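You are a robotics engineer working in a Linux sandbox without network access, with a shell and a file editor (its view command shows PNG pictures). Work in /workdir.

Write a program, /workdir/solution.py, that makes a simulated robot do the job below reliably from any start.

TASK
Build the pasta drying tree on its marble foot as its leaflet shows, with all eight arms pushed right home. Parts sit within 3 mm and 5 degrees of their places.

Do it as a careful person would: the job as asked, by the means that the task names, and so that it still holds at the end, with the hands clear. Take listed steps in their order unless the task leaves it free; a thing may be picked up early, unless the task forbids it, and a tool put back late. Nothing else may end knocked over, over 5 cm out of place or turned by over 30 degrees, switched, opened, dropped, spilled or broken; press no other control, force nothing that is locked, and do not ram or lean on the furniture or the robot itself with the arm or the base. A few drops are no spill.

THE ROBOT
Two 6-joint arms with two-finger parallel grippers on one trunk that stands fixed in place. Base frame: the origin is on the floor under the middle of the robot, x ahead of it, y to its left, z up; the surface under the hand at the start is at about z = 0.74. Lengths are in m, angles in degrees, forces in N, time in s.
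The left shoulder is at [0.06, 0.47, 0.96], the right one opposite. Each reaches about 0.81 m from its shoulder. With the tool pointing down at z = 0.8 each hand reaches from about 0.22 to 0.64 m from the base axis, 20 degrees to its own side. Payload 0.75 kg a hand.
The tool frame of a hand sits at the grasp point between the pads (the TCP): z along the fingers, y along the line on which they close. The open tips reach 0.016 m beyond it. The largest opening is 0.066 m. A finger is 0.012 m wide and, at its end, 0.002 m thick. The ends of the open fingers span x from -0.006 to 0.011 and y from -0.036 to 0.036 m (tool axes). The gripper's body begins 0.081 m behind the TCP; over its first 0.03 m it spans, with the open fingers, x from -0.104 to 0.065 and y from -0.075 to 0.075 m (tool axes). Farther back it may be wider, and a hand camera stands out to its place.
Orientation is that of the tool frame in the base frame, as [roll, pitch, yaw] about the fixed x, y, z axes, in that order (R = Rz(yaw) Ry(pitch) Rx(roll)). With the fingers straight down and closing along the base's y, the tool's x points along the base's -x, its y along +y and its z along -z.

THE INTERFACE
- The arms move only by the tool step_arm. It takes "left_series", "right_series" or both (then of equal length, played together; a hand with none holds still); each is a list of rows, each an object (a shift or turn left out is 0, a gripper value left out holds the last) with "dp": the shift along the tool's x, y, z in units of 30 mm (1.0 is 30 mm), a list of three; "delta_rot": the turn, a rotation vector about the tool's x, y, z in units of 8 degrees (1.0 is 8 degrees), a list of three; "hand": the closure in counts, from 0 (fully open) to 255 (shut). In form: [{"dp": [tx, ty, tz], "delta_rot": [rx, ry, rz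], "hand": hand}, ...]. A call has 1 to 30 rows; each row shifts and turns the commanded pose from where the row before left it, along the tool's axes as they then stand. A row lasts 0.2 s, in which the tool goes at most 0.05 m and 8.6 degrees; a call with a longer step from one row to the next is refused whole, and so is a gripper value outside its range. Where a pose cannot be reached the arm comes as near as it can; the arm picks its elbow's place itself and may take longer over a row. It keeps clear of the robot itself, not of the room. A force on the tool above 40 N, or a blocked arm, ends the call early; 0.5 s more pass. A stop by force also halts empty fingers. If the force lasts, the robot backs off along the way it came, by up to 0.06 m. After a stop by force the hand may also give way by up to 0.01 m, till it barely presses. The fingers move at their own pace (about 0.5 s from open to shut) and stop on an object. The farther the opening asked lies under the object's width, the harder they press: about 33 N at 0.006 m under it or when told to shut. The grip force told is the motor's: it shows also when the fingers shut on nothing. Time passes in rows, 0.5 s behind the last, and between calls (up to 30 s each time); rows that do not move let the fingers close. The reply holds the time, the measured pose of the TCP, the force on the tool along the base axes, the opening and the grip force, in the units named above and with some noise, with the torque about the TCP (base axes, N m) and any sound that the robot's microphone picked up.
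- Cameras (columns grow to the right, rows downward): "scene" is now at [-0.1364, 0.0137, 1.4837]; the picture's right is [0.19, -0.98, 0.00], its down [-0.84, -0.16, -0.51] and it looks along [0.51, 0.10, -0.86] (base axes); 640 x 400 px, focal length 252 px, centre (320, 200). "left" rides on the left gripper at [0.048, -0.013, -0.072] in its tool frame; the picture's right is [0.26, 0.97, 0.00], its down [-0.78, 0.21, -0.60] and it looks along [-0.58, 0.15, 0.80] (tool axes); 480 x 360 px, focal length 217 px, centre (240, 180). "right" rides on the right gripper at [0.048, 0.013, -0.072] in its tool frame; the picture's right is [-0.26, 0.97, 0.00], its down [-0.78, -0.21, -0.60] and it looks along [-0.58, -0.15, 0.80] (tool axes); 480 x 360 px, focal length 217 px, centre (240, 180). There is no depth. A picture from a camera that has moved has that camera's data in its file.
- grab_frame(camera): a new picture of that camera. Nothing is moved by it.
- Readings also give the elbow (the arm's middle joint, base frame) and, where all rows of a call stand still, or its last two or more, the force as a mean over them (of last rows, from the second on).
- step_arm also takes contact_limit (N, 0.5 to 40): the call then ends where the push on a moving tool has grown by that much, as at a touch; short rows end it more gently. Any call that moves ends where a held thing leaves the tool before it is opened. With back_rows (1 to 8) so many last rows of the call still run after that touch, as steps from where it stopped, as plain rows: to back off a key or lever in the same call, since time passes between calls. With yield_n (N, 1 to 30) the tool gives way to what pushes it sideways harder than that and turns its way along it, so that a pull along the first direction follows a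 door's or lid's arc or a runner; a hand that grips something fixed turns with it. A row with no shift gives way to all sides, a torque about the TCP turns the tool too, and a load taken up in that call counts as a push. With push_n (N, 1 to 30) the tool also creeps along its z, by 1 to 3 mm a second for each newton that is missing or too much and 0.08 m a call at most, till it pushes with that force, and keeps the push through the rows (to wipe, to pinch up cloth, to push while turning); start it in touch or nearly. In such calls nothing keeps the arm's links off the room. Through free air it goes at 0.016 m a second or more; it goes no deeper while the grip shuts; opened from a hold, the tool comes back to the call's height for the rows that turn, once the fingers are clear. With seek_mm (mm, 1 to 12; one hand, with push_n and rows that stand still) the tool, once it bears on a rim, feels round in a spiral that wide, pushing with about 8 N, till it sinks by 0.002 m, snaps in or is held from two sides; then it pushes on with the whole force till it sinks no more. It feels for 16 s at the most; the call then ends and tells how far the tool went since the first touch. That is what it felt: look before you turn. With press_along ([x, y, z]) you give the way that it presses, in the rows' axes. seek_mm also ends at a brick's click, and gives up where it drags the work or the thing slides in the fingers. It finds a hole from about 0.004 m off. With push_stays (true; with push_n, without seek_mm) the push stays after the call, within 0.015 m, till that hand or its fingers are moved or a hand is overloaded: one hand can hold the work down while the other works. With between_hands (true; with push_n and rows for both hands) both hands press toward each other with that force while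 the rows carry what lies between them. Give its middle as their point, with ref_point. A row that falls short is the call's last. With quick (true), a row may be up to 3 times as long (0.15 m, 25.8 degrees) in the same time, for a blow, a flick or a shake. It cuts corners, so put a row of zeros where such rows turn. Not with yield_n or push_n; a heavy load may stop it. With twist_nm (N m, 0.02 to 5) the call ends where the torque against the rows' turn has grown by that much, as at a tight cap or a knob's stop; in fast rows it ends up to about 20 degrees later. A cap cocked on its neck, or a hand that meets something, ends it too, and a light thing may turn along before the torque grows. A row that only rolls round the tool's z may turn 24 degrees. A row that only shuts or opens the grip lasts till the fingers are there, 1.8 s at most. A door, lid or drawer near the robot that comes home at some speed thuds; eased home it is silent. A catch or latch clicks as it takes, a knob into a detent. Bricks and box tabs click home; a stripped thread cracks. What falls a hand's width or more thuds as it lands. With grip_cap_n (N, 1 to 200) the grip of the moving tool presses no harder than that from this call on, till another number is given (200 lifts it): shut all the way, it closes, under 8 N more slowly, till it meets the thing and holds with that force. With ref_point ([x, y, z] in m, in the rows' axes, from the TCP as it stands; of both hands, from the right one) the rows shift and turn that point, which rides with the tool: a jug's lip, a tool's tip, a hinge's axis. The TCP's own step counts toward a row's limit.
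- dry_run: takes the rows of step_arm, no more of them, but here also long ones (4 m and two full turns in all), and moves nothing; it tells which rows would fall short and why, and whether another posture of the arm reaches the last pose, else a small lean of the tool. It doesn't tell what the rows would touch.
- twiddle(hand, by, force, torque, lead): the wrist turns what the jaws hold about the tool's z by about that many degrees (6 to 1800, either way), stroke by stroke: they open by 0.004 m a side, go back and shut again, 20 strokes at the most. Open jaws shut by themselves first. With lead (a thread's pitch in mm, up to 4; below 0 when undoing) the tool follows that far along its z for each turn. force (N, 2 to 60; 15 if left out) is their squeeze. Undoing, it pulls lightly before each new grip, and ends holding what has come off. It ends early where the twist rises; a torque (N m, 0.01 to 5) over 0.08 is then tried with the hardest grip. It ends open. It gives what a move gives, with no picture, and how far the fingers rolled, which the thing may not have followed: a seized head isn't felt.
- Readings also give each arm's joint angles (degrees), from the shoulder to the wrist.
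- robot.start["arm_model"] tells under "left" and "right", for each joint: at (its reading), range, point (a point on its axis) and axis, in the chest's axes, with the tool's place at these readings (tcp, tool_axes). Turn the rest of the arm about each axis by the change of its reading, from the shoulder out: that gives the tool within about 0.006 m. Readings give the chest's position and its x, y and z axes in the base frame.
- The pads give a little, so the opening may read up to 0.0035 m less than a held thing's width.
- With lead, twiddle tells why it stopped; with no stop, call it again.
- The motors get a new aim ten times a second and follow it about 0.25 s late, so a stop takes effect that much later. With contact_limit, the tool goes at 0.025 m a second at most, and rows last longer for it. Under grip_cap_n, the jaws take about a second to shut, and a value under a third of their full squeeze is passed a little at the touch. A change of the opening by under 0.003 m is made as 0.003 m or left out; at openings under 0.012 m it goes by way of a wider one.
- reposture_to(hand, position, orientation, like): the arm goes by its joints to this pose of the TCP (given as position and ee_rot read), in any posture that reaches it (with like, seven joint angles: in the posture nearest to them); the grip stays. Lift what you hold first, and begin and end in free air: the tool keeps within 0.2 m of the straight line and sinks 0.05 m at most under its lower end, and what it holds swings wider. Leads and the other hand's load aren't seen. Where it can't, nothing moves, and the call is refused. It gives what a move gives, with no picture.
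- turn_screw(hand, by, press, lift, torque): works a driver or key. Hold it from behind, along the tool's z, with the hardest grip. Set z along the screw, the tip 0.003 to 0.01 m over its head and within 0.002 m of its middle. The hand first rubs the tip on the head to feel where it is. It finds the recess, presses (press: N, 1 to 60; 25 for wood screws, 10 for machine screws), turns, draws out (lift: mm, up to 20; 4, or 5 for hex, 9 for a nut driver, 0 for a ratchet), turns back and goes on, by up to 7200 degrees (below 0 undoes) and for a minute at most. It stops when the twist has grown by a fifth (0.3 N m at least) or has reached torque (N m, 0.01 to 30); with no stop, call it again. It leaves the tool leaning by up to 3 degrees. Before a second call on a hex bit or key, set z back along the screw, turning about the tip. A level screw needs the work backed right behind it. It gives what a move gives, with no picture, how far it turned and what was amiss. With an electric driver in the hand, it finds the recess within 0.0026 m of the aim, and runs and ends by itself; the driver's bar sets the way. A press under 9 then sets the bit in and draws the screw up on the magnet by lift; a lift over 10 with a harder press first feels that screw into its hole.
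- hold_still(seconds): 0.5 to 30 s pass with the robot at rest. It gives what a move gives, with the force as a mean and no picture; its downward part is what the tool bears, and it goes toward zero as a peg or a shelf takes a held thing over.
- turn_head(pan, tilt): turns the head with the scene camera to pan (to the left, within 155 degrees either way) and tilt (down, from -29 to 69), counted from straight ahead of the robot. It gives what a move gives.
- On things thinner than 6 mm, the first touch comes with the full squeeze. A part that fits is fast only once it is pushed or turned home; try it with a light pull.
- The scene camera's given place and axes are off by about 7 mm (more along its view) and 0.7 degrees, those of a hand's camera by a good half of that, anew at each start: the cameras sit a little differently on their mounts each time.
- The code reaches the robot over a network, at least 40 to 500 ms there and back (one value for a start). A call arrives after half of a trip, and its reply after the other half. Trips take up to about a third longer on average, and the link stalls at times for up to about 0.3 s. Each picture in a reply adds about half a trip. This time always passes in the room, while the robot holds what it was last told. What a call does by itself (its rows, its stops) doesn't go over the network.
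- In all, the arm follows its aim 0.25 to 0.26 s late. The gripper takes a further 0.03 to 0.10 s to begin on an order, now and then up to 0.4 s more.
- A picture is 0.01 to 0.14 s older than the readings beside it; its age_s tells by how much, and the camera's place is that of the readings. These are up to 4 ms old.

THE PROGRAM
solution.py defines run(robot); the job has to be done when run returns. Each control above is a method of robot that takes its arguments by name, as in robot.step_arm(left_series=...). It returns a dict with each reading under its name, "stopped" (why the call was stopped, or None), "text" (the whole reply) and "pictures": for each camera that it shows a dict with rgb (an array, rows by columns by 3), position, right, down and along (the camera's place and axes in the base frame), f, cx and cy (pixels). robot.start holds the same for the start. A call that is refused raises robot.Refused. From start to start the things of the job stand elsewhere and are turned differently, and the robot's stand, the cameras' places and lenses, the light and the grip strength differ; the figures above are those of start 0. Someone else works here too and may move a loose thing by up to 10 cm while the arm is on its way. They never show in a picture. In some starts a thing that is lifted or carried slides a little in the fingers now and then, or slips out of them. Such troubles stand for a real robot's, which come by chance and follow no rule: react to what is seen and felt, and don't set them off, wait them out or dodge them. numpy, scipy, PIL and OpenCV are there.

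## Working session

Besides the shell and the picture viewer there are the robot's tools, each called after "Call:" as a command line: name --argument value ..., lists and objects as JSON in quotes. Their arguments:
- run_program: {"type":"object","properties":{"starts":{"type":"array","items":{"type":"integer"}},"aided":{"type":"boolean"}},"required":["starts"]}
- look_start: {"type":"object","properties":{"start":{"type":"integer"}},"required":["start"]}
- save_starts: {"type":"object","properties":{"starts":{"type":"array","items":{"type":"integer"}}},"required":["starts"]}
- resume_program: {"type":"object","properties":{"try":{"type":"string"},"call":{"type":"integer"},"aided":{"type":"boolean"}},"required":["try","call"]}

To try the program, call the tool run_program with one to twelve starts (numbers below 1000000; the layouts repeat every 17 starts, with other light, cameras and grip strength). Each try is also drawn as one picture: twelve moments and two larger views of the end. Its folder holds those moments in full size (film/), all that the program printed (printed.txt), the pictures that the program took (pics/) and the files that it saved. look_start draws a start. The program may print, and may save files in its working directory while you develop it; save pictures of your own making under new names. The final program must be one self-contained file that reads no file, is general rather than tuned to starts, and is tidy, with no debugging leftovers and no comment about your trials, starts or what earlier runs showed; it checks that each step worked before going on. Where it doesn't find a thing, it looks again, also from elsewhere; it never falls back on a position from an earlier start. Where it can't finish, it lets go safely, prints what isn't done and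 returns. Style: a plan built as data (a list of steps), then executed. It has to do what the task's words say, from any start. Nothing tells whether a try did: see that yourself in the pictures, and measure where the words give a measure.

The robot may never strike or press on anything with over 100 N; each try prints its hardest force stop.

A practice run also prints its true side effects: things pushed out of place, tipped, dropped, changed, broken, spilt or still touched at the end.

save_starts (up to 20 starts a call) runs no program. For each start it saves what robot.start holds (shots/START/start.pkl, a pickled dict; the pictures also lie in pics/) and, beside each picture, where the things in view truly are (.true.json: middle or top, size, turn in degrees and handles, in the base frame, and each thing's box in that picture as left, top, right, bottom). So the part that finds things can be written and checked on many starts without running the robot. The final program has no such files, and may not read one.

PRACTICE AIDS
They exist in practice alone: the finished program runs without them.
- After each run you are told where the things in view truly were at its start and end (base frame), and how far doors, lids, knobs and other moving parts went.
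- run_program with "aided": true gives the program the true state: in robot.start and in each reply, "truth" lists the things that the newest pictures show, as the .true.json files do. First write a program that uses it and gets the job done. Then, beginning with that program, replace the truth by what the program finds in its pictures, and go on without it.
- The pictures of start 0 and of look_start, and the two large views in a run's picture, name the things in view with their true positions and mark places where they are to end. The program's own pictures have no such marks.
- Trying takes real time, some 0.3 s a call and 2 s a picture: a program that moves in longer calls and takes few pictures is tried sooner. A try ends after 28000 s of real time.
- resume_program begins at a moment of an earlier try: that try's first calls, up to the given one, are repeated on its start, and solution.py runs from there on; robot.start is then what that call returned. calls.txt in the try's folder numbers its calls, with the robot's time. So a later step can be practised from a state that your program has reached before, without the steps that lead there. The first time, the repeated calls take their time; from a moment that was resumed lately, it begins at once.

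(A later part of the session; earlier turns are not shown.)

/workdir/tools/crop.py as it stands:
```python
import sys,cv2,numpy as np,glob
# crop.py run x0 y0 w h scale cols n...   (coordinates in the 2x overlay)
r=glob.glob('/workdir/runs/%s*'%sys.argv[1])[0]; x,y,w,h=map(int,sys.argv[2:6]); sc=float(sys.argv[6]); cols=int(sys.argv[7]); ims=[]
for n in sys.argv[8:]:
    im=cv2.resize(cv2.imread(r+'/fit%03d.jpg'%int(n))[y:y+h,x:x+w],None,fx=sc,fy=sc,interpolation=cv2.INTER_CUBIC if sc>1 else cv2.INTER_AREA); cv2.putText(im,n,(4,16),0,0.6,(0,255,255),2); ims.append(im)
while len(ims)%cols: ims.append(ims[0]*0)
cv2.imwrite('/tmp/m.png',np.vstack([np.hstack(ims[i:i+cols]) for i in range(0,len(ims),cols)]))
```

```bash
cd /workdir; cat src/40_belief.py src/45_sight.py
```

```text
# ------------------------------------------------------------------ belief

class Belief:
    """A Kalman filter over a tree of frames: the arms' errors, the cameras and the parts."""

    def __init__(self):
        self.nodes, self.P = [], np.zeros((0, 0))

    def add(self, node):
        self.nodes.append(node)
        self.P = np.pad(self.P, (0, 6))
        return slice(len(self.P) - 6, len(self.P))

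    def relative(self, node, other):
        """The pose of node in other's frame, and how it varies with the filter's state."""
        T, there = node.world(), other.world()
        axes = spatial(there[:3, :3], T[:3, 3])
        return inverse(there) @ T, np.linalg.solve(axes, node.rates() - other.rates())

    def learn(self, node, other, T, information, pull=np.zeros(6)):
        """Takes in that node was measured at T in other's frame."""
        done = np.zeros(len(self.P))
        for _ in range(3):
            now, G = self.relative(node, other)
            gain = self.P @ G.T @ np.linalg.inv(np.eye(6) + information @ G @ self.P @ G.T)
            change = gain @ (information @ (gap(T, now) + G @ done) + pull)
            for each in self.nodes:
                each.correct((change - done)[each.states])
            done = change
        self.P -= gain @ information @ G @ self.P
        self.P = (self.P + self.P.T) / 2


class Node:
    """A frame whose pose on its parent is known with some doubt."""

    def __init__(self, belief, parent=None, T=np.eye(4), doubt=spread(0, 0)):
        self.belief, self.states = belief, belief.add(self)
        self.place(parent, T, doubt)

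    def place(self, parent, T, doubt):
        self.parent, self.T = parent, T
        P = self.belief.P
        P[self.states], P[:, self.states] = 0, 0
        P[self.states, self.states] = doubt

    def blur(self, doubt):
        self.belief.P[self.states, self.states] += doubt

    def hand_over(self, parent):
        """Hangs the frame on another parent without moving it."""
        self.T, G = self.belief.relative(self, parent)
        F = np.eye(len(self.belief.P))
        F[self.states] = G
        self.parent, self.belief.P = parent, F @ self.belief.P @ F.T

    def correct(self, change):
        self.T = nudge(self.T, change)

    def world(self):
        return self.T if self.parent is None else self.parent.world() @ self.T

    def own_rates(self):
        return spatial(self.parent.world()[:3, :3], self.world()[:3, 3])

    def rates(self):
        """The frame's twist in the world for a change in each of the filter's states."""
        if self.parent is None:
            return np.zeros((6, len(self.belief.P)))
        rates = self.parent.rates()
        rates[:, self.states] = self.own_rates()
        return rates

    @property
    def at(self):
        return self.world()[:3, 3]


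class Camera(Node):
    tints = ()  # the table top's colours as this camera has shown them


class Part(Node):
    """A part: lost (no parent), loose in the room, in a hand, or fitted at a seat of its host."""

    def __init__(self, belief, name, kind):
        super().__init__(belief)
        self.name, self.kind, self.shape = name, KINDS[kind], KINDS[kind].shape
        self.is_arm, self.skin = kind == "arm", skin(self.shape.hulls)
        self.width = self.kind.grip[1] * MM
        self.opening = 0.026 if self.is_arm else min(self.width + 0.032, 0.066)
        self.end = shift(0, 0, -HALF_ARM * self.is_arm)  # the end that goes into the fit
        self.depth = HOLE_DEPTH if self.is_arm else TENON
        self.slack, self.host, self.seat, self.home = spread(0, 0), None, None, False
        self.origin = None  # the pose from which it was picked up
        self.absences = 0  # how often in a row it was not seen in its place
        self.sought = False  # whether it has been looked for since it was lost
        self.misses = self.presses = 0  # how often it failed to go in, and was pressed again

    @property
    def tip(self):
        return self.T @ self.end

    @property
    def may_have_fallen(self):
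        return self.at.any() and len(self.kind.rests) > 1

    @property
    def askew(self):
        """Whether it lies loose other than as it was laid out."""
        return self.slack[2, 2] > MM ** 2

    def in_pads(self, mm, degrees):
        """The covariance of its pose in the hand, for these deviations about the finger pads."""
        lever = spatial(np.eye(3), PAD[:3, 3] - self.T[:3, 3])
        return lever @ spread(mm, degrees) @ lever.T

    def axial(self, mm, degrees):
        """The covariance of its pose, for these deviations along and about its own axis."""
        axes = np.kron(np.eye(2), self.T[:3, :3])
        return axes @ spread([0, 0, mm], [0, 0, degrees]) @ axes.T

    def put(self, parent, T, doubt, slack):
        """slack is how far it may turn out to have shifted there."""
        self.place(parent, T, doubt)
        self.slack = slack

    def lose(self):
        """Gives up its place; its pose remains as a hint."""
        self.place(None, self.world(), spread(0, 0))
        self.host, self.home, self.sought, self.absences = None, False, False, 0

    def in_seat(self, mm, degrees):
        """The covariance of its pose on its host, for these deviations about its seated end."""
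        lever = spatial(self.seat[:3, :3], self.seat[:3, :3] @ (self.end[:3, 3] + UP * self.depth / 2))
        return lever @ spread(mm, degrees) @ lever.T

    def play(self):
        return self.in_seat(0.4, [0.7, 0.7, PLAY])

    def reseat(self):
        pivot = self.end @ shift(UP * self.depth / 2)
        rest = self.seat @ pivot @ frame(about_y(DROOP * self.is_arm)) @ inverse(pivot)
        self.put(self.host, rest, self.play(), self.in_seat([2, 2, 6], 3))

    def rejoin(self):
        """Takes in that it sits on its host, although a hand holds it."""
        self.belief.learn(self, self.host, self.seat, np.linalg.inv(self.play()))

    def offset(self):
        """Its pose as seen from its seat."""
        return inverse(self.host.world() @ self.seat) @ self.world()

    def top_seats(self):
        return [frame(about_z(turn), UP * self.shape.height) for turn in (0, 90, 180, 270)]

    def hole_seats(self):
        along = shift(self.shape.radius - HOLE_DEPTH + HALF_ARM, 0, HOLE_Z)
        return [frame(about_z(self.kind.first_hole + turn)) @ along @ LYING for turn in (0, 90, 180, 270)]

    def twins(self):
        """Turns that leave a loose arm looking the same, each with the drawback of gripping it after that."""
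        if not self.is_arm or self.host:
            return [(0, np.eye(4))]
        axis = self.world()[:3, 2]
        ends = [about_z(heading(way)) @ about_y(np.arccos(way[2]) / DEG) for way in (axis, -axis)]
        return [(abs(roll) / 10, frame(self.world()[:3, :3].T @ R @ about_z(roll)))
                for R in ends for roll in (0, -15, 15, -30, 30)]

    def grasps(self):
        """Tool poses in the part's frame, each with its drawback."""
        if self.is_arm:
            return [(abs(tilt - 35) / 10 + behind / 15 + rise,
                     inverse(LYING) @ pointing([behind * MM, 0, rise * MM], 180, tilt) @ inverse(PAD))
                    for behind, tilt, rise in product((14, 21, 40), (15, 25, 35, 45), (0, 4, 7))]
        sides = range(0, 360, 90 if self.kind.first_hole is None else 45)
        return [(abs(tilt - 33) / 10 + 2 * (side % 90 == self.kind.first_hole),
                 pointing(UP * self.kind.grip[0] * MM, side, tilt) @ inverse(PAD))
                for side, tilt in product(sides, range(-35, 170, 10))]

    def below(self):
        """The parts that it stands on, from the foot up."""
        return [*self.host.below(), self.host] if self.host else []

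    def rides_on(self, node):
        return self.parent is node or isinstance(self.parent, Part) and self.parent.rides_on(node)

    def hulls(self, T):
        return [carry(T @ self.world(), hull) for hull in self.shape.hulls]


class Linkage(Node):
    """An arm's six joints; its states are the errors of their readings."""

    UPPER, FORE, HAND = np.array([0.06, 0, 0.3]), 0.3, 0.2
    LOW, HIGH = np.array([-170, -100, 10, -172, 8, -172]), np.array([170, 66, 170, 172, 122, 172])

    def __init__(self, belief, base):
        super().__init__(belief, base, doubt=np.diag(np.array([1.2, 0.7, 0.7, 3, 2, 3]) * DEG) ** 2)
        self.read, self.errors = np.zeros(6), np.zeros(6)

    @classmethod
    def links(cls, q):
        """Axis and a point on it for each joint, and the tool's pose, from the shoulder."""
        turret = about_z(q[0])
        fore = turret @ about_y(q[1] + q[2])
        elbow = turret @ about_y(q[1]) @ cls.UPPER
        wrist = elbow + fore[:, 2] * cls.FORE
        rolled = fore @ about_z(q[3])
        R = rolled @ about_y(q[4]) @ about_z(q[5])
        axes = np.array([UP, turret[:, 1], turret[:, 1], fore[:, 2], rolled[:, 1], R[:, 2]])
        points = np.array([0 * UP, 0 * UP, elbow, wrist, wrist, wrist])
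        return axes, points, frame(R, wrist + R[:, 2] * cls.HAND)

    @classmethod
    def solve(cls, T):
        """Joint angles for a tool pose from the shoulder; None if it is out of reach."""
        wrist = T[:3, 3] - cls.HAND * T[:3, 2]
        upper, kink = np.linalg.norm(cls.UPPER), np.arctan2(cls.UPPER[0], cls.UPPER[2])
        cosine = (wrist @ wrist - upper ** 2 - cls.FORE ** 2) / (2 * upper * cls.FORE)
        if abs(cosine) > 1:
            return None
        bend = np.arccos(cosine)
        lean = np.arctan2(np.hypot(*wrist[:2]), wrist[2])
        lean -= np.arctan2(cls.FORE * np.sin(bend), upper + cls.FORE * cosine)
        M = (about_z(heading(wrist)) @ about_y((lean + bend) / DEG)).T @ T[:3, :3]
        return np.array([heading(wrist) * DEG, lean - kink, bend + kink, np.arctan2(M[1, 2], M[0, 2]),
                         np.arccos(np.clip(M[2, 2], -1, 1)), np.arctan2(M[2, 1], -M[2, 0])]) / DEG

    def correct(self, change):
        self.errors = self.errors + change / DEG

    def world(self):
        return self.parent.world() @ self.links(self.read + self.errors)[2]

    def own_rates(self):
        axes, points, _ = self.links(self.read + self.errors)
        base = self.parent.world()
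        axes = axes @ base[:3, :3].T
        return np.c_[np.cross(carry(base, points), axes), axes].T


# ------------------------------------------------------------------- sight

ON_TABLE = spread([5, 5, 0.1], [0.05, 0.05, 6])
TUMBLED = spread([5, 5, 6], [5, 5, 6])


def upright(T):
    """The nearest pose in which a part stands on the table."""
    return frame(about_z(heading(T[:3, 0])), [*T[:2, 3], TABLE])


class Table:
    """The free strip of table top between its front edge and the two leaflet stands."""

    def __init__(self, view):
        grid = self.grid(0.15, 0.95, -0.7, 0.7, 5 * MM)
        mask = view.on_plane(view.colour("table", self.grid(0.3, 0.6, -0.35, 0.4, 0.01).reshape(-1, 3)), grid) > 0.5
        mask = cv2.morphologyEx(mask.astype(np.uint8), cv2.MORPH_OPEN, np.ones((3, 3)))
        _, labels, sizes, _ = cv2.connectedComponentsWithStats(cv2.dilate(mask, np.ones((5, 45))))
        if len(sizes) < 2 or sizes[1:, 4].max() < 4000:
            raise Trouble("the table top is not to be seen")
        mask = (mask > 0) & (labels == 1 + sizes[1:, 4].argmax())
        used = mask.sum(0) > 4
        x, y = np.where(mask, grid[..., 0], np.nan)[:, used], grid[0, used, 1]
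        self.right, self.left, self.middle = y.min(), y.max(), (y.min() + y.max()) / 2
        self.front = np.percentile(np.nanmin(x, axis=0), 30)
        self.backs = [np.percentile(np.nanmax(x, axis=0)[side], 65) for side in (y > self.middle, y <= self.middle)]
        self.rack = None

    @staticmethod
    def grid(x0, x1, y0, y1, step):
        x, y = np.mgrid[x0:x1:step, y0:y1:step]
        return np.dstack([x, y, np.full_like(x, TABLE)])

    def inset(self, points):
        """How far inside the strip these points lie."""
        x, y = points[..., 0], points[..., 1]
        back = np.where(y > self.middle, *self.backs)
        return np.min([x - self.front, back - x, self.left - y, y - self.right], axis=0)

    def spots(self, step, margin):
        points = self.grid(0.17, 0.95, -0.7, 0.7, step).reshape(-1, 3)
        return points[self.inset(points) > margin]

    def on_rack(self, T):
        """Whether an arm at T lies across both rails of the rack."""
        if self.rack is None:
            return True
        local = inverse(self.rack) @ T
        return (abs(local[:2, 3]) < [0.025, 0.14]).all() and abs(local[1, 2]) < 0.12

    def clearance(self, points):
        """Distance to the top and the rack, and to the robot's own platform and the stands.

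        The left stand leans toward the robot, the right one away from it.
        """
        x, y, z = points.T
        over, below = z - (TABLE + 0.27), [z - TABLE]
        if self.rack is not None:
            local = carry(inverse(self.rack), points)
            below += [np.maximum(corners[0] - local, local - corners[-1]).max(1) for corners in RACK_BLOCKS]
        beside = [np.maximum(x - 0.175, z - 0.835),
                  np.max([self.backs[0] - x, over, self.middle - 0.02 - y], axis=0),
                  np.maximum((self.backs[1] - x + 0.55 * (z - TABLE)) * 0.87, over)]
        return np.min(below), np.min(beside)


class Sight:
    """Finds parts in pictures and keeps the belief in line with them."""

    def __init__(self):
        self.belief = Belief()
        self.room = Node(self.belief)
        self.parts = {name: Part(self.belief, name, name) for name in KINDS if name != "arm"}
        self.parts.update({f"arm {n}": Part(self.belief, f"arm {n}", "arm") for n in range(1, 9)})
        self.table = None
        self.random = np.random.default_rng(0)

    def known(self, but=()):
        return [part for part in self.parts.values() if part.parent is not None and part not in but]

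    def loose(self):
        return [part for part in self.known() if part.parent is self.room]

    def blockers(self, view, part):
        """The other parts that may hide some of this one."""
        back = inverse(view.camera.world())
        ray = unit(carry(back, part.at)) if part.parent else None
        others = [(other.shape, back @ other.world()) for other in self.known([part])]
        return [(shape, T) for shape, T in others if ray is None or np.linalg.norm(np.cross(ray, T[:3, 3])) < 0.25]

    def expectation(self, view, part):
        """The part's pose in the camera's frame, its doubt, and the map from the axes of the part's parent."""
        T, G = self.belief.relative(part, view.camera)
        axes = (inverse(view.camera.world()) @ part.parent.world())[:3, :3]
        return T, G @ self.belief.P @ G.T + spread(0.3, 0.2), np.kron(np.eye(2), axes)

    def best_fit(self, view, part, expected, doubt, poses=None):
        """The best fit within doubt of the expected pose, or near the given poses."""
        others = self.blockers(view, part)
        span = 3 * view.f * np.sqrt(doubt[0, 0] + doubt[1, 1]) / max(expected[2, 3], 0.05)
        starts = [expected]
        if poses is not None:
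            starts += view.search(part.shape, poses, 10, others)[:4]
        elif span > 7:
            draws = self.random.multivariate_normal(np.zeros(6), doubt, 24)
            starts += view.search(part.shape, starts + [nudge(expected, x) for x in draws], min(span, 30), others)[:2]
        return max((view.fit(part.shape, T, expected, doubt, others) for T in starts),
                   key=lambda fit: fit.merit, default=Fit(expected))

    def absorb(self, view, part, fit):
        """Learns from a fit, allowing for edges that all lie a little off."""
        ray, distance = unit(fit.T[:3, 3]), np.linalg.norm(fit.T[:3, 3])
        floor = spread(0.15 * distance / view.f / MM, 0.2)
        floor[:3, :3] += np.outer(ray, ray) * (0.15 * distance ** 2 / view.f / max(part.shape.radius, 0.015)) ** 2
        damp = np.linalg.inv(np.eye(6) + fit.information @ floor)
        self.belief.learn(part, view.camera, fit.T, damp @ fit.information, damp @ fit.pull)
        if part.parent is self.room:
            part.T = shift(UP * max(0, TABLE - carry(part.T, part.skin)[:, 2].min())) @ part.T

    @staticmethod
    def plausible(T, expected, doubt):
        miss = gap(T, expected)
        return miss @ np.linalg.solve(doubt, miss) < 25

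    def track(self, view, part, slack=None, poses=None):
        """Measures a part about where it is believed to be, or within its slack. Returns whether it is there."""
        slack = part.slack if slack is None else slack
        expected, doubt, axes = self.expectation(view, part)
        fit = self.best_fit(view, part, expected, doubt)
        fits = view.bears_out(fit) and self.plausible(fit.T, expected, doubt)
        if poses or fit.count >= 16 and (not fits or fit.share < 0.8):
            doubt = doubt + axes @ slack @ axes.T
            wider = self.best_fit(view, part, expected, doubt, poses)
            better = wider.share > fit.share and wider.merit > 1.1 * fit.merit + 4
            if ((better if fits else wider.merit > (view.chance - 0.37) * fit.count + 4)
                    and view.bears_out(wider, 0.08) and self.plausible(wider.T, expected, doubt)):
                part.blur(slack)
                fit, fits = wider, True
        if fits:
            self.absorb(view, part, fit)
        return fits

    def shown(self, view, part):
        """The share of the part's edges that the picture should show."""
        T = inverse(view.camera.world()) @ part.world()
        return len(view.edges(part.shape, T, self.blockers(view, part))[0]) / len(part.shape.outline(inverse(T)[:3, 3])[0])

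    def in_plain_view(self, view, part, within):
        return np.linalg.norm(part.at - view.camera.at) < within and self.shown(view, part) > 0.7

    def vanished(self, view, part):
        """Whether a loose part's place is in plain view and shows nothing of its colour."""
        if not self.in_plain_view(view, part, 0.3):
            return False
        body = view.cover(part.hulls(inverse(view.camera.world()))) & view.free
        return view.colour(part.kind.colour, self.table.spots(0.01, 0.01))[body].mean() < 0.1

    def reconsider(self, view, part):
        """Tries the poses in which a loose part looks much the same. Returns by how much it was turned."""
        T, doubt, axes = self.expectation(view, part)
        doubt, others = doubt + axes @ part.axial(1, 3) @ axes.T, self.blockers(view, part)
        starts = [T, *(T @ like for like in part.kind.likenesses)]
        now, *fits = [view.fit(part.shape, start, start, doubt, others, (3, 2, 2)) for start in starts]
        best = max(fits, key=lambda fit: fit.merit, default=now)
        if best.merit <= now.merit + (0.04 if part.is_arm else 0.015) * now.count:
            return 0
        change = inverse(T) @ best.T
        turn = heading(change[:3, 0]) * (not part.is_arm)
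        part.T = part.T @ frame(about_z(turn), UP * change[2, 3] * part.is_arm)
        part.blur(part.axial(2 * part.is_arm, 3))
        self.track(view, part)
        return abs(turn)

    def resting(self, part, tumbled):
        """The poses in which the part can rest at the origin: as it was laid out, or on anything after a fall."""
        if not tumbled:
            return [frame(about_z(yaw), UP * RACK_HEIGHT) @ LYING for yaw in range(0, 180, 3)] if part.is_arm else [np.eye(4)]
        corners, poses = np.vstack(part.shape.hulls), []
        for tilt, lift in product(part.kind.rests, (0, 0.024)):
            faces = (0, 45) if 0 < tilt < 180 and part.kind.first_hole is not None else (0,)
            period = 90 if tilt % 180 == 0 else 180 if part.is_arm and tilt == 90 else 360
            for face, yaw in product(faces, np.arange(0, period, min(10, 0.5 / part.shape.height))):
                R = about_z(yaw) @ about_y(tilt) @ about_z(face)
                poses.append(frame(R, UP * (lift - (corners @ R[2]).min())))
        return poses

    def candidates(self, view, part, tumbled=False, count=3):
        """The likeliest sites of a part by its colour, away from the other known parts; for each, its poses there."""
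        spots, paint = self.table.spots(4 * MM, part.shape.radius - 0.04), self.paint(view, part)
        if view.camera.parent is not self.room:
            spots = spots[np.linalg.norm(spots - view.camera.at, axis=1) < 0.44]
        inner, shell = part.shape.filling(-3 * MM), part.shape.filling(8 * MM)
        paint, back, found = np.nan_to_num(paint) * view.free, inverse(view.camera.world()), []
        rests = self.resting(part, tumbled)

        def painted(points):
            return view.sample(paint, view.pixels(carry(back, points)))

        for n, rest in enumerate(rests):
            middle = carry(rest, inner.mean(0))
            near = spots[painted(spots + middle + rest[:3, 2] * 0.008) > 0.3]
            inside, around = (painted(near[:, None] + carry(rest, points)).mean(1) for points in (inner, shell))
            found.append(np.c_[inside - 0.7 * around, np.full(len(near), n), near, view.pixels(carry(back, near + middle))])
        found = np.vstack(found)
        found = found[np.argsort(-found[:, 0])[:(found[:, 0] > 0.25).sum()]]
        while count and len(found):
            best = shift(found[0, 2:5]) @ rests[int(found[0, 1])]
            here = view.sample(view.cover([carry(back @ best, part.shape.filling(0.012))]), found[:, 5:]) > 0
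            here[0] = True
            site, found, count = found[here], found[~here], count - 1
            site = site[np.sort(np.unique(site[:, 1], return_index=True)[1])]
            yield [shift(row[2:5]) @ rests[int(row[1])] for row in site[:300]]

    def contrast(self, view, part, T):
        """How much more the part's colour shows inside its outline than around it."""
        hulls = [carry(T, hull) for hull in part.shape.hulls]
        paint, body = self.paint(view, part), view.cover(hulls)
        valid = view.free & ~np.isnan(paint)
        inside = ~(cv2.dilate((~body).astype(np.uint8), np.ones((3, 3))) > 0) & valid
        inside &= (view.rgb[..., 1] < 245) | (paint > 0.5)  # glare hides the colour
        around = view.cover(hulls, 5) & ~view.cover(hulls, 2) & valid
        return paint[inside].mean() - paint[around].mean() if inside.any() and around.any() else 0

    def convincing(self, view, part, fit):
        """Whether a fit shows the whole part from near, on the table, and standing out by its colour."""
        whole, wooden = len(part.shape.outline(inverse(fit.T)[:3, 3])[0]), part.kind.colour == "wood"
        return (fit.share >= (0.58 if part.is_arm else 0.65) and fit.count >= (0.75 if wooden else 0.65) * whole
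                and np.linalg.norm(fit.T[:3, 3]) < 0.42 and self.table.inset((view.camera.world() @ fit.T)[:3, 3]) > -0.03
                and self.contrast(view, part, fit.T) > (0.7 if wooden else 0.5))

    def paint(self, view, part):
        """How much each pixel has the part's colour; NaN on the other known parts that might be taken for it."""
        back = inverse(view.camera.world())
        hulls = [hull for other in self.known([part]) if other.kind.colour != "white" for hull in other.hulls(back)]
        return np.where(view.cover(hulls, 1), np.nan, view.colour(part.kind.colour, self.table.spots(0.01, 0.01)))

    def likeliest(self, view, part, poses):
        """Which of these poses a fallen part has: the pose, refined, and how far it may yet be off."""
        camera, others = view.camera.world(), self.blockers(view, part)
        axes = np.kron(np.eye(2), camera[:3, :3])
        doubt = axes.T @ spread([15, 15, 8], [7, 7, 15]) @ axes
        fits = [view.fit(part.shape, T, T, doubt, others)
                for T in view.search(part.shape, inverse(camera) @ poses, 8, others)[:12]]
        fits = [fit for fit in fits if carry(camera @ fit.T, part.skin)[:, 2].min() > TABLE - 9 * MM]
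        T = camera @ max(fits, key=lambda fit: fit.merit).T if fits else poses[0]
        if slope_of(T) < 10 and T[2, 3] < TABLE + 0.012:
            return upright(T), ON_TABLE
        return T, TUMBLED

    def identify(self, view, part, T, slack):
        """Looks for the part's edges at a candidate pose; if they are there, that is where it now is."""
        before = part.parent, part.T, part.slack, self.belief.P.copy()
        was = self.expectation(view, part)[:2] if part.parent is self.room else None
        part.put(self.room, T, slack + spread([15, 15, 0], [0, 0, 40]), slack)
        expected, doubt, _ = self.expectation(view, part)
        yaws = range(-45, 45, 6) if abs(T[2, 2]) > 0.99 else (-6, -3, 0, 3, 6)
        back = inverse(view.camera.world())
        fit = self.best_fit(view, part, expected, doubt, [back @ nudge(T, np.r_[0, 0, 0, UP * a * DEG]) for a in yaws])
        seen = self.convincing(view, part, fit) and self.plausible(fit.T, expected, doubt)
        if seen and was and T[2, 2] > 0.99:
            same = [fit.T @ frame(about_z(a)) for a in range(0, 360, 90)]
            same = [T for T in same if self.plausible(T, *was)]
            if same:
                part.parent, part.T, part.slack, self.belief.P = before
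                fit = fit._replace(T=same[0])
        if seen:
            self.absorb(view, part, fit)
            self.reconsider(view, part)
        else:
            part.parent, part.T, part.slack, self.belief.P = before
        return seen

    def find(self, view, part, tumbled=False):
        return any(self.identify(view, part, *(self.likeliest(view, part, poses) if tumbled else (poses[0], ON_TABLE)))
                   for poses in self.candidates(view, part, tumbled))

    def find_arms(self, view):
        """Adds the loose arms that the picture shows, on the rack or off it, to the known ones."""
        lost = [part for part in self.parts.values() if part.is_arm and part.parent is None]
        for T, *_ in list(self.candidates(view, lost[0], False, len(lost) + 2)) if lost else ():
            if lost and self.table.on_rack(T) and self.identify(view, lost[0], T, ON_TABLE):
                lost.pop(0)
        if lost and self.table.rack is not None:
            self.find(view, lost[0], tumbled=True)
```

```bash
cd /workdir; cat src/50_arm.py src/55_space.py src/60_cell.py
```

```text
# -------------------------------------------------------------------- arms

class Arm:
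    """One arm. Poses are true ones: the known errors of its readings and its friction are made up for.

    Where a method takes tip, it is that frame, given in the tool's, which goes to the pose T.
    """

    WOBBLE = spread(0.5, 0.3)

    def __init__(self, cell, side):
        self.cell, self.robot, self.side = cell, cell.robot, side
        self.sign = 1 if side == "left" else -1
        self.shoulder = shift(0.06, 0.47 * self.sign, 0.96)
        self.parked = pointing([0.25, 0.5 * self.sign, 1.1], 0, 0)
        belief = cell.belief
        self.linkage = Linkage(belief, Node(belief, cell.room, self.shoulder, spread(8, 0.15)))
        self.tool = Node(belief, self.linkage, doubt=self.WOBBLE)
        right, down = [0.256 * self.sign, 0.9667, 0], [-0.7756, 0.2055 * self.sign, -0.5968]
        mount = frame(spin(spin_of(np.c_[right, down, np.cross(right, down)])), [0.048, -0.013 * self.sign, -0.0725])
        self.camera = Camera(belief, self.tool, mount, spread(3.5, 0.3))
        self.aim = self.read = self.angles = self.width = None
        self.load = self.gripped = None  # what it holds, and at which width
        self.way, self.trim = np.zeros(6), np.zeros((2, 6))

    def take(self, reply):
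        """Takes in the readings of a reply."""
        roll, pitch, yaw = reply[self.side + "_ee_rot"]
        read = frame(about_z(yaw) @ about_y(pitch) @ about_x(roll), reply[self.side + "_position"])
        if self.read is not None:
            moved = gap(read, self.read)
            keep = np.exp(-np.linalg.norm(moved[:3]) / 0.5 - np.linalg.norm(moved[3:]) / 2)
            P, states = self.cell.belief.P, self.tool.states
            P[states] *= keep
            P[:, states] *= keep
            self.tool.blur(self.WOBBLE * (1 - keep ** 2))
            self.linkage.blur(np.eye(6) * (0.1 * DEG) ** 2 * (1 - keep ** 2))
            self.tool.T = nudge(np.eye(4), keep * gap(self.tool.T, np.eye(4)))
        self.read, self.width, self.angles = read, reply[self.side + "_grip_width"], reply[self.side + "_joint angles"]
        self.linkage.read = Linkage.solve(inverse(self.shoulder) @ read)

    @property
    def pose(self):
        return self.tool.world()

    def bearing(self, point):
        return heading(point - self.shoulder[:3, 3])

    def distance(self, points):
        return np.linalg.norm((points - self.shoulder[:3, 3])[..., :2], axis=-1)

    def joints_for(self, T):
        """The readings at which the tool truly is at T; None if it can't get there."""
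        q = Linkage.solve(inverse(self.linkage.parent.world()) @ T @ inverse(self.tool.T))
        if q is None:
            return None
        q = q - self.linkage.errors
        return q if ((q > Linkage.LOW) & (q < Linkage.HIGH)).all() else None

    def strain(self, T):
        """How awkward a pose is: 0 well inside the joints' ranges, infinite out of reach."""
        q = self.joints_for(T)
        if q is None:
            return np.inf
        beyond = np.array([(65 - q[2]) / 14, (q[2] - 145) / 7, (abs(q[3]) - 90) / 30, (30 - q[4]) / 7,
                           (q[4] - 105) / 5, (abs(q[5]) - 135) / 12]).clip(0)
        return beyond @ beyond + (abs(q[3]) + abs(q[5])) / 250 if beyond.max() < 2.5 else np.inf

    def lag(self, q, way):
        """How far each joint rests from its command, under gravity, after moving this way."""
        load = np.sin(q[1] * DEG + 0.2) + 0.6 * np.sin((q[1] + q[2]) * DEG)
        lean = Linkage.links(q)[2][:3, 2] @ level(q[0])
        sag = np.array([0, 0.05 + 1.05 * load + 0.2 * lean, 0.45, -0.4 * np.sin(q[3] * DEG), 0.15 * lean, 0])
        friction = np.array([0.11, 0.5 + 0.5 * load, 0.32, 0.15, 0.2, 0.2])
        return sag - way * friction + (self.trim[0] * (1 + way) + self.trim[1] * (1 - way)) / 2

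    def command(self, q, way=np.zeros(6)):
        """The pose to command for these readings; with no way given, the joints neither push nor creep."""
        return self.shoulder @ Linkage.links(q - self.lag(q, way))[2]

    def commands(self, path):
        """The commands that lead the joints through a list of readings."""
        aims, last, self.way = [], self.linkage.read, np.zeros(6)
        for q in path:
            moves = abs(q - last) > 0.03
            self.way, last = np.where(moves, np.sign(q - last), self.way), np.where(moves, q, last)
            aims.append(self.command(q, self.way))
        return aims

    def send(self, aims):
        """Commands these poses, a row each."""
        rows = []
        for aim in aims:
            step = gap(aim, self.aim)
            count = int(max(np.linalg.norm(step[:3]) / 0.045, np.linalg.norm(step[3:]) / (8 * DEG))) + 1
            for _ in range(count):
                axes = self.aim[:3, :3].T
                self.aim = nudge(self.aim, step / count)
                rows.append({"dp": (axes @ step[:3] / count / 0.03).tolist(),
                             "delta_rot": (axes @ step[3:] / count / (8 * DEG)).tolist()})
        for k in range(0, len(rows), 30):
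            self.play(rows[k:k + 30])

    def play(self, rows):
        reply = self.cell.take(self.robot.step_arm(**{self.side + "_series": rows}))
        stopped = reply["stopped"] or "commanded pose is now" in reply["text"]
        if stopped:
            self.reset(self.command(self.linkage.read))
        self.cell.feel()
        if stopped:
            raise Stopped(f"the {self.side} arm was stopped")

    def reset(self, T):
        """Commands a pose outright, so that the commanded pose is known again."""
        R = T[:3, :3]
        angles = [heading([R[2, 2], R[2, 1]]), -np.arcsin(R[2, 0]) / DEG, heading(R[:, 0])]
        try:
            reply = self.robot.reposture_to(hand=self.side, position=T[:3, 3].tolist(), orientation=angles,
                                            like=self.angles)
        except self.robot.Refused:
            self.aim = self.read
        else:
            self.cell.take(reply)
            self.aim = self.read if reply["stopped"] else T

    def line(self, start, T, pace, tip):
        """Joint readings along the straight way from start to T, pace apart."""
        step = gap(T, start)
        count = int(max(np.linalg.norm(step[:3]), np.linalg.norm(step[3:]) * 0.2) / pace) + 1
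        path = [self.joints_for(nudge(start, step * (k + 1) / count) @ inverse(tip)) for k in range(count)]
        if any(q is None for q in path):
            raise Trouble(f"the {self.side} arm can't reach a pose")
        return path

    def follow(self, path):
        aims = self.commands(path)
        self.send(aims + [aims[-1]] * 2 + [self.command(path[-1])])

    def glide(self, T, pace=0.012, tip=np.eye(4)):
        self.follow(self.line(self.pose @ tip, T, pace, tip))

    def push(self, poses, tip):
        """Moves the command on through these poses, wherever the tip is held up, and keeps the force."""
        aims = self.commands([q for a, b in zip(poses, poses[1:]) for q in self.line(a, b, 2.5 * MM, tip)])
        self.send(aims + [aims[-1]])

    def relax(self):
        self.send([self.command(self.linkage.read)])

    def miss(self, T, tip=np.eye(4)):
        step = gap(T, self.pose @ tip)
        return max(np.linalg.norm(step[:3]), np.linalg.norm(step[3:]) * 0.08)

    def settle(self, T, tip=np.eye(4), within=1.2 * MM):
        """Homes in on T through free air, learning the joints' friction on the way."""
        for _ in range(4):
            if self.miss(T, tip) < within:
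                return
            path = self.line(self.pose @ tip, T, 0.01, tip)
            self.follow(path)
            off = (self.linkage.read - path[-1]) * abs(self.way)
            self.trim[(self.way < 0).astype(int), np.arange(6)] += np.clip(0.35 * off, -0.2, 0.2)

    def grip(self, width):
        if abs(width - self.width) > 3 * MM:
            self.play([{"hand": int(np.clip(255 * (1 - width / 0.066), 0, 255))}, {}])


# -------------------------------------------------------------- free space

class Space:
    """The room that an arm has between the other things.

    With width given, it is judged for the hand alone at that opening; else as it is, with its load, which may
    have slid down by sag.
    """

    def __init__(self, cell, arm, width=None, without=(), extra=(), sag=0.0):
        self.arm, self.table = arm, cell.table
        load = [part for part in cell.known() if part.rides_on(arm.tool)]
        hulls = hand_hulls(width or arm.width)
        hulls += [np.vstack([hull, hull - sag * arm.pose[2, :3]])
                  for part in load for hull in part.hulls(inverse(arm.pose)) if width is None]
        self.planes, self.skin = [ConvexHull(hull).equations for hull in hulls], skin(hulls, 0.01)
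        self.skin = np.vstack([self.skin, *hulls[:2]])
        other = cell.other(arm)
        forearm = np.linspace(*self.forearm(other, other.linkage.read)[:2], 10)
        self.points = np.vstack([carry(other.pose, skin(hand_hulls(other.width), 0.02)), *extra,
                                 *(forearm + corner for corner in cuboid(*[(-25, 25)] * 3)),
                                 *(carry(part.world(), part.skin) for part in cell.known([*load, *without]))])

    @staticmethod
    def forearm(arm, q):
        """The elbow, the wrist and the tool's pose at these readings."""
        _, points, T = Linkage.links(q + arm.linkage.errors)
        base = arm.linkage.parent.world()
        return *carry(base, points[2:4]), base @ T @ arm.tool.T

    def room(self, q):
        """The least distance to anything. That to the table top and the rack counts threefold: it is known best."""
        if q is None:
            return -np.inf
        elbow, wrist, T = self.forearm(self.arm, q)
        below, beside = self.table.clearance(carry(T, self.skin))
        forearm = min(from_segment(self.points, elbow, wrist).min(), *self.table.clearance(np.linspace(elbow, wrist, 6)))
        local = carry(inverse(T), self.points)
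        local = local[((local > self.skin.min(0) - 0.04) & (local < self.skin.max(0) + 0.04)).all(1)]
        near = [(local @ planes[:, :3].T + planes[:, 3]).max(1).min(initial=0.04) for planes in self.planes]
        return min(3 * below, beside, forearm - 0.045, *near)

    def access(self, T):
        """The least room on the hand's straight way in to T, and above it."""
        poses = [shift(UP * LIFT) @ T, *(T @ shift(0, 0, -back) for back in (0, 0.025, 0.05, APPROACH))]
        return min(self.room(self.arm.joints_for(pose)) for pose in poses)

    def passage(self, a, b):
        """Readings on the way from a to b, the joints moving evenly."""
        distance = np.linalg.norm(self.forearm(self.arm, a)[2][:3, 3] - self.forearm(self.arm, b)[2][:3, 3])
        return np.linspace(a, b, int(max(abs(b - a).max() / 5, distance / 0.03)) + 2)[1:]

    def route(self, T, margin):
        """Readings that lead to T with room to spare, by way of other poses where need be; None if none do."""
        arm = self.arm
        poses = [T, arm.parked]
        for end in (arm.pose, T):
            axes = about_z(arm.bearing(end[:3, 3]))
            poses += [end @ shift(0, 0, -out) for out in (0.05, 0.12)]
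            poses += [shift(axes @ way) @ end for way in
                      ((0, 0, 0.04), (0, 0, 0.1), (0, 0, 0.2), (-0.1, 0, 0.02), (-0.08, 0, 0.15), (-0.15, 0, 0.28),
                       (-0.04, 0.08, 0.03), (-0.04, -0.08, 0.03), (-0.18, 0, 0.05), (-0.2, 0, 0.2))]
        nodes = [arm.linkage.read, *map(arm.joints_for, poses)]
        if nodes[1] is None:
            return None
        ends = [(arm.pose[:3, 3], self.room(nodes[0])), (T[:3, 3], self.room(nodes[1]))]

        def clear(q):
            at = self.forearm(arm, q)[2][:3, 3]
            wanted = (min(room - 3 * MM, room / 2) + 10 * margin * np.linalg.norm(at - end) for end, room in ends)
            return self.room(q) > min(margin, *wanted)

        nodes = np.array(nodes[:2] + [q for q in nodes[2:] if q is not None and clear(q)])
        lengths = np.linalg.norm((nodes[:, None] - nodes) * [1, 1, 1, 0.4, 0.5, 0.3], axis=2) + 5
        checked = set()
        while True:
            cost, before = dijkstra(lengths, indices=1, return_predecessors=True)
            if np.isinf(cost[0]):
                return None
            legs = [(0, before[0])]
            while legs[-1][1] != 1:
                legs.append((legs[-1][1], before[legs[-1][1]]))
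            for a, b in legs:
                if (a, b) not in checked and not all(map(clear, self.passage(nodes[a], nodes[b]))):
                    lengths[a, b] = lengths[b, a] = np.inf
                    break
                checked.add((a, b))
            else:
                return [q for a, b in legs for q in (*self.passage(nodes[a], nodes[b]), nodes[b])]


# --------------------------------------------------------------- work cell

MISSES = 4  # after so many tries at its fit, a part is put down and gripped anew


class Cell(Sight):
    """Moves the hands through free air, and looks with them and the head."""

    def __init__(self, robot):
        super().__init__()
        self.robot, self.foot = robot, self.parts["foot"]
        self.left, self.right = self.arms = Arm(self, "left"), Arm(self, "right")
        self.head = Camera(self.belief)
        self.take(robot.start)

    def other(self, arm):
        return self.right if arm is self.left else self.left

    def take(self, reply):
        for arm in self.arms:
            arm.take(reply)
        return reply

    def feel(self):
        """Checks that the hands still have what they gripped. A part may swing square, or be caught by its tenon."""
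        for arm in self.arms:
            part = arm.load
            if part is None or abs(arm.width - arm.gripped) < 4 * MM:
                continue
            if part.host is None and abs(arm.width - part.width) < 4 * MM:
                arm.gripped = arm.width
            elif part.host is None and 0.012 < arm.width < 0.02 < arm.gripped:
                part.T = part.T @ shift(0, 0, part.kind.grip[0] * MM - part.shape.height - TENON)
                part.misses, arm.gripped = MISSES, arm.width
            else:
                arm.load = None
                (part.reseat if part.host else part.lose)()
                arm.grip(part.opening)
            raise Trouble(f"the {part.name} slipped in the {arm.side} hand")

    def travel(self, arm, T):
        if arm.miss(T) < 0.01:
            return
        for sag, margin in ((0.025, 0.02), (0, 0.02), (0, 0.006))[arm.load is None:]:
            path = Space(self, arm, sag=sag).route(T, margin)
            if path:
                break
        else:
            raise Trouble(f"the {arm.side} arm finds no clear way")
        arm.follow(path)
        if arm.miss(T) > 0.03:
            arm.reset(arm.command(arm.linkage.read))
            raise Trouble(f"the {arm.side} arm was held up on its way")

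    def park(self, arm):
        if not (arm.load and arm.load.host):
            self.travel(arm, arm.parked)

    def picture(self, arm):
        """A picture from this hand, with both hands' fingers masked."""
        view = View(self.robot.grab_frame(camera=arm.side)["pictures"][arm.side], arm.camera)
        for each in self.arms:
            T = inverse(arm.camera.world()) @ each.pose
            view.free &= ~view.cover([carry(T, side) for hull in FINGER_HULLS
                                      for side in both_fingers(hull, each.width)], 2)
        return view

    def overview(self):
        """A picture from the head, with the arms out of its way."""
        if self.head.parent is None:
            self.robot.turn_head(pan=0, tilt=50)
        for arm in self.arms if self.table else ():
            self.park(arm)
        picture = self.robot.grab_frame(camera="scene")["pictures"]["scene"]
        if self.head.parent is None:
            axes = spin(spin_of(np.c_[picture["right"], picture["down"], picture["along"]]))
            self.head.place(self.room, frame(axes, picture["position"]), spread(10, 0.8))
        return View(picture, self.head)

    def calibrate(self, arm):
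        """Finds how the hand's camera sits, from the open fingers in its picture."""
        view = self.picture(arm)
        view.free[:] = True
        T, G = self.belief.relative(arm.tool, arm.camera)
        points, _, normals = view.edges(finger_shape(arm.width, FINGER_EDGES[:3]), T)
        light = view.rgb.max(2)
        dark = cv2.GaussianBlur((light < 0.6 * np.percentile(light, 75)).astype(np.float32), (0, 0), 1.5)
        shifts = np.mgrid[-12:13, -12:13, -12:13].reshape(3, -1).T * MM
        pixels = view.pixels(points[::2] + shifts[:, None])
        contrast = abs(view.sample(dark, pixels + 2.5 * normals[::2]) - view.sample(dark, pixels - 2.5 * normals[::2]))
        start = shift(shifts[contrast.mean(1).argmax()]) @ T
        fit = view.fit(finger_shape(arm.width), start, T, G @ self.belief.P @ G.T + spread(0.1, 0.01))
        if fit.share > 0.7:
            self.belief.learn(arm.tool, arm.camera, fit.T, fit.information, fit.pull)
        return fit.share > 0.7

    def handiest(self, point):
        return min(self.arms, key=lambda arm: arm.distance(point) + (arm.load is not None))

    def peer(self, arm, point, side=0, height=0.19):
        """A picture of a point from the hand, at this height over it and turned to this side where it can be."""
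        options = []
        for rise, turn, tilt in product((0, 0.1, 0.2), (0, -30, 30, -60, 60), (0, 15, -15, 30, 45)):
            T = pointing([0, 0, 0], arm.bearing(point) + side + turn, tilt)
            eye, ray = carry(T, arm.camera.T[:3, 3]), T[:3, :3] @ about_y(-15)[:, 2]
            distance = (height + rise + eye[2]) / -ray[2]
            T[:3, 3] = point - distance * ray - eye
            options.append((arm.strain(T) + 25 * distance + abs(turn) / 20, T))
        space = Space(self, arm)
        for cost, T in sorted(options, key=lambda option: option[0]):
            if cost < np.inf and space.room(arm.joints_for(T)) > 0.025:
                self.travel(arm, T)
                return self.picture(arm)
        return None

    def scan(self, view):
        """Brings the loose parts in a picture up to date, and looks for the lost ones."""
        for part in self.loose():
            if part.parent is not None and self.shown(view, part) > 0.5:
                part.absences = 0 if self.track(view, part) else part.absences + self.in_plain_view(view, part, 0.42)
                if part.absences > 1 or part.absences and self.vanished(view, part):
                    self.mislay(part)
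        for part in self.parts.values():
            if part.parent is None and not part.is_arm:
                self.find(view, part, part.may_have_fallen)
        self.find_arms(view)

    def whereabouts(self, part, overview):
        """Where to look for a lost part: where it last was, where the head sees its colour, and then everywhere."""
        if part.at.any():
            yield np.r_[part.at[:2], TABLE]
        for T, *_ in list(self.candidates(overview or self.overview(), part, part.may_have_fallen)):
            yield np.r_[carry(T, part.skin.mean(0))[:2], TABLE]
        for y in np.linspace(self.table.left - 0.12, self.table.right + 0.12, 5):
            for x in (self.table.front + 0.07, min(self.table.backs) - 0.1):
                yield np.array([x, y, TABLE])

    def seek(self, part, overview=None):
        """Looks round the table until a lost part is found; of the arms, any one will do."""
        lost = len(self.known())
        for k, point in enumerate(self.whereabouts(part, overview)):
            arm = self.handiest(point)
            self.park(self.other(arm))
            view = self.peer(arm, point, (0, 25, -25)[k % 3])
            if view:
                self.scan(view)
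            if part.parent is not None or part.is_arm and len(self.known()) > lost:
                return
        raise Trouble(f"the {part.name} is not to be found")

    def mislay(self, part):
        """Gives up the place of a part and of what is on it; the loose arms go together."""
        for each in self.known():
            if part in (each, *each.below()) or part.is_arm and each.is_arm and each.parent is part.parent is self.room:
                if each is not part:
                    each.lose()
        part.lose()
        for arm in self.arms:
            if arm.load and arm.load.parent is None:
                arm.load = None

    def confirm(self, arm, part, view=None):
        """Measures a part from where the hand is, and raises if it or its neighbours aren't as they were taken to be."""
        view = view or self.picture(arm)
        if not self.track(view, part):
            self.doubt(arm, part, view)
        if part.host:
            self.track(view, part.host)
        elif self.reconsider(view, part) > 15:
            raise Trouble(f"the {part.name} is turned another way")
        for other in self.loose():
            if other is not part and not other.is_arm and self.vanished(view, other):
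                self.mislay(other)
                self.scan(view)
                raise Trouble(f"the {other.name} is no longer where it was")

    def inspect(self, part, side):
        """Measures a loose part from near, with the hand that is best placed for it."""
        arm = self.handiest(part.at)
        self.park(self.other(arm))
        view = self.peer(arm, part.at, side, 0.14)
        if view and self.shown(view, part) > 0.5:
            self.confirm(arm, part, view)

    def doubt(self, arm, part, view):
        """Deals with a part that was not seen in its place: a loose one is looked for, a fitted one looked at again."""
        for side in (35, -35) if part.host else ():
            view = self.peer(arm, part.at, side, 0.1) or view
            if self.track(view, part):
                break
        else:
            self.mislay(part)
            self.scan(view)
        raise Trouble(f"the {part.name} was not seen where it should be")
```

```bash
cd /workdir; cat src/70_hands.py; python tools/crop.py 038_start214 0 0 960 720 0.55 3 14 15 16 17 18 19
```

```text
# ---------------------------------------------------------------- handling

Choice = namedtuple("Choice", "cost twin grasp skew destination")


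def swivel(T, degrees):
    """A tool pose turned about the vertical through its pads."""
    return nudge(T @ PAD, np.r_[0, 0, 0, UP * degrees * DEG]) @ inverse(PAD)


class Handler(Cell):
    """Picks parts up, puts them down and fits them."""

    def choose(self, arm, part, destinations, extra=(), skews=(0,)):
        """The best grasp that has room both where the part is and at one of the destinations; None if none has.

        A skew grasp, with the fingers not square to the part, is only good for moving it aside.
        """
        space = Space(self, arm, part.opening, [] if any(skews) else [part], extra)
        best, starts = Choice(np.inf, None, None, 0, None), []
        for (roll, twin), (drawback, grasp), skew in product(part.twins(), part.grasps(), skews):
            T = swivel(part.world() @ twin @ grasp, skew)
            rear = carry(inverse(grasp @ arm.camera.T), UP * HALF_ARM)
            blind = 4 * ramp(abs(rear[1] / rear[2]), 0.65, 0.85) * part.is_arm  # its rear end tells how far it slides
            starts.append(Choice(roll + drawback + blind + abs(skew) / 4 + arm.strain(T), twin, grasp, skew, T))
        for cost, twin, grasp, skew, T in sorted(starts, key=lambda choice: choice.cost):
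            if cost >= best.cost:
                break
            cost += self.squeeze(space, T)
            held = inverse(part.world() @ twin) @ T
            ends = [(cost + arm.strain(there @ held), there) for there in destinations if cost < best.cost]
            for total, there in sorted(ends, key=lambda end: end[0])[:6]:
                if total < best.cost:
                    total += self.squeeze(space, there @ held)
                    best = min(best, Choice(total, twin, grasp, skew, there), key=lambda choice: choice.cost)
        return best if best.cost < np.inf else None

    @staticmethod
    def squeeze(space, T):
        """The drawback of how little room the hand has at T."""
        room = space.access(T)
        return 5 * ramp(room, 0.014, 0) if room > 2 * MM else np.inf

    def grasp(self, arm, part, grasp, skew=0, looks=(APPROACH, 0.04)):
        """Shuts the fingers on a part, looking at it from these distances on the way in."""
        def goal(back):
            return swivel(part.world() @ grasp, skew) @ shift(0, 0, -back)

        self.park(self.other(arm))
        arm.grip(part.opening)
        self.travel(arm, goal(looks[0]))
        for back in (*looks[1:], 0.027):
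            self.confirm(arm, part)
            arm.settle(goal(back), within=1.2 * MM if back < 0.03 else 4 * MM)
        on_bare_top = part.is_arm and part.at[2] < TABLE + 0.011
        arm.glide(shift(UP * -2.5 * MM * on_bare_top) @ goal(0), 0.007)
        arm.grip(0)
        excess = (arm.width - part.width) / MM
        if not -5 < excess < 3.5 + abs(skew) / 2:
            arm.grip(part.opening)
            arm.glide(arm.pose @ shift(0, 0, -APPROACH))
            raise Trouble(f"the {arm.side} hand missed the {part.name}")
        square = excess < 3.5
        if square and skew:
            part.T = goal(0) @ inverse(grasp)
        part.hand_over(arm.tool)
        part.blur(part.in_pads([1, 2, 1], [3, 1.5, 3]))
        if square:
            between_pads = np.diag(np.array([0, 2.5 / MM, 0, 1 / DEG, 0, 1 / DEG]) ** 2)
            self.belief.learn(part, arm.tool, inverse(grasp), between_pads)
        arm.load, arm.gripped, part.slack = part, arm.width, spread(0, 0)

    def pick(self, arm, part, choice):
        part.T = part.T @ choice.twin
        self.grasp(arm, part, choice.grasp, choice.skew)
        part.origin = part.world()
        arm.glide(shift(UP * LIFT) @ arm.pose, 0.007)

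    def check_load(self, arm, view):
        """Measures how the held part now lies in the fingers, in which it may have slid and swung."""
        part = arm.load
        if not part.is_arm:
            part.blur(part.in_pads([0.3, 0.1, 0.3], [0.1, 0.4, 0.1]))
        for sinking in ((0,), (-8, 8, 16)):
            poses = [inverse(arm.camera.T) @ PAD @ frame(about_y(swing), (0, 0, sunk * MM)) @ inverse(PAD) @ part.T
                     @ shift(0, 0, slide * MM)
                     for sunk, swing, slide in product(sinking, range(-25, 26, 5), range(-44, 21, 4))]
            if self.track(view, part, part.in_pads([12, 0.5, 12], [1, 10, 1]), poses):
                return True
        return False

    def let_go(self, arm):
        """Opens the fingers, leaving the part where it is, and draws the hand back."""
        part = arm.load
        arm.relax()
        arm.load, clear = None, arm.pose @ shift(0, 0, -0.055)
        if part.host:
            clear = shift(part.world()[:3, 2] * 0.035 * part.is_arm) @ clear
            part.reseat()
        else:
            part.hand_over(self.room)
            if slope_of(part.T) < 12:
                part.T, part.slack = upright(part.T), ON_TABLE
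                part.blur(ON_TABLE / 9)
            else:
                part.slack = TUMBLED
                part.blur(TUMBLED / 4)
        arm.grip(part.opening)
        arm.glide(clear, 0.01)

    def set_down(self, arm, T):
        """Puts the held part on the table at T."""
        part = arm.load
        self.travel(arm, shift(UP * 0.035) @ T @ inverse(part.T))
        self.check_load(arm, self.picture(arm))
        arm.settle(shift(UP * 0.008) @ T, part.T, 2 * MM)
        arm.push([part.world(), shift(UP * -3 * MM) @ T], part.T)
        self.let_go(arm)
        self.confirm(arm, part)

    def take_aim(self, arm, host):
        """Measures the held part and the tree in one picture."""
        view = self.picture(arm)
        if not self.check_load(arm, view):
            arm.load.misses += 1
            raise Trouble(f"the {arm.load.name} is not to be seen in the {arm.side} hand")
        for part in host.below():
            self.track(view, part, None if part is self.foot else spread(0, 0))
        if not self.track(view, host) and host is not self.other(arm).load:
            arm.load.misses += 2
            self.doubt(arm, host, view)

    def show_tip(self, arm, hub, goal):
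        """Holds the tip of an arm over the hub, where the other hand's camera can measure it.

        Level with the hole, the fingers hide most of it from both cameras.
        """
        part, holder = arm.load, self.other(arm)
        backdrop = self.picture(holder)
        self.check_load(holder, backdrop)
        hub.rejoin()
        self.take_aim(arm, hub)
        part.blur(part.in_pads([0.7, 0.1, 0.7], [0.1, 0.7, 0.1]))
        for out in (-6 * MM, -24 * MM):
            arm.settle(goal(out, 0.034), part.tip, 3 * MM)
            T = inverse(holder.camera.world()) @ part.world()
            poses = [T @ shift(0, 0, slide * MM) for slide in range(-15, 36, 5)]
            if self.track(self.picture(holder).against(backdrop), part, part.axial(12, 0), poses):
                break
        arm.glide(goal(0.012, 0.025), tip=part.tip)

    def enter(self, arm, host, seat):
        """Lines the held part up with a seat of host, by sight, and brings it home there."""
        part = arm.load

        def goal(out, above=0.0):
            return shift(UP * above) @ host.world() @ seat @ shift(0, 0, part.depth + out) @ part.end

        self.travel(arm, goal(0.03, 0.075 * part.is_arm) @ inverse(part.tip))
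        if part.is_arm:
            self.show_tip(arm, host, goal)
        else:
            self.take_aim(arm, host)
        for _ in range(3):
            arm.settle(goal(8 * MM), part.tip, 2 * MM)
            self.take_aim(arm, host)
            if arm.miss(goal(8 * MM), part.tip) < 3.5 * MM:
                break
        aside = shift(level(137 * part.misses) * min(part.misses, 3) * 0.8 * MM)
        arm.settle(goal(3.5 * MM) @ aside, part.tip, MM)
        part.host, part.seat = host, seat
        self.press(arm, aside)

    def drive(self, arm, aside, lead):
        """Pushes the held part along its fit in stages, stirring it where it sticks, until it is felt to stop.

        The arm is soft, so it presses the harder the greater the lead of its command.
        """
        part = arm.load
        seat, goal = part.host.world() @ part.seat, part.world() @ part.end

        def out():
            return part.offset()[2, 3]

        for aim in (part.depth - 6 * MM, part.depth - 12 * MM, -4 * MM, -8 * MM, -12 * MM):
            if aim < out() - 2 * MM:
                start, goal = goal, seat @ shift(0, 0, aim) @ part.end @ aside
                arm.push([start, goal], part.tip)
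                if out() > aim + 3 * MM and abs(out()) > 1.5 * MM:
                    yielded = (inverse(goal) @ part.world() @ part.end)[:2, 3].clip(-1.5 * MM, 1.5 * MM)
                    middle = goal @ shift(*-yielded, MM)
                    arm.push([goal, *(middle @ shift(level(45 * k) * (1 + k / 8) * MM) for k in range(17)), goal], part.tip)
                if out() > aim + lead:
                    return

    def press(self, arm, aside=np.eye(4)):
        """Brings the held part home by feel and sees that it is there; else draws it out again."""
        part = arm.load
        for lead, within in ((3 * MM, 2.5 * MM), (8 * MM, 5 * MM)):
            try:
                self.drive(arm, aside, lead)
            except Stopped:
                break
            part.blur(part.axial(1, 0) + part.in_pads([0.3, 0.1, 0.3], [0.1, 0.4, 0.1]))
            if part.offset()[2, 3] > part.depth - 2.5 * MM:
                break
            view = self.picture(arm)
            self.check_load(arm, view)
            self.track(view, part.host)
            T = part.offset()
            if slope_of(T) > 7 or np.linalg.norm((T @ part.end)[:2, 3]) > (8 if part.is_arm else 5) * MM:
                break
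            if -5 * MM < T[2, 3] < within:
                return
        back = part.depth + 8 * MM - part.offset()[2, 3]
        part.host, part.misses = None, part.misses + 1
        arm.relax()
        arm.glide(part.world() @ shift(0, 0, back), 0.004, part.T)
        raise Trouble(f"the {part.name} does not go into its fit")

    def proud(self, arm, part):
        """How far a fitted part is seen to stand out of its seat."""
        part.blur(part.in_seat([0.2, 0.2, 3], 0.3))
        view = self.picture(arm)
        self.track(view, part.host)
        if not self.track(view, part):
            self.doubt(arm, part, view)
        return part.offset()[2, 3]
```

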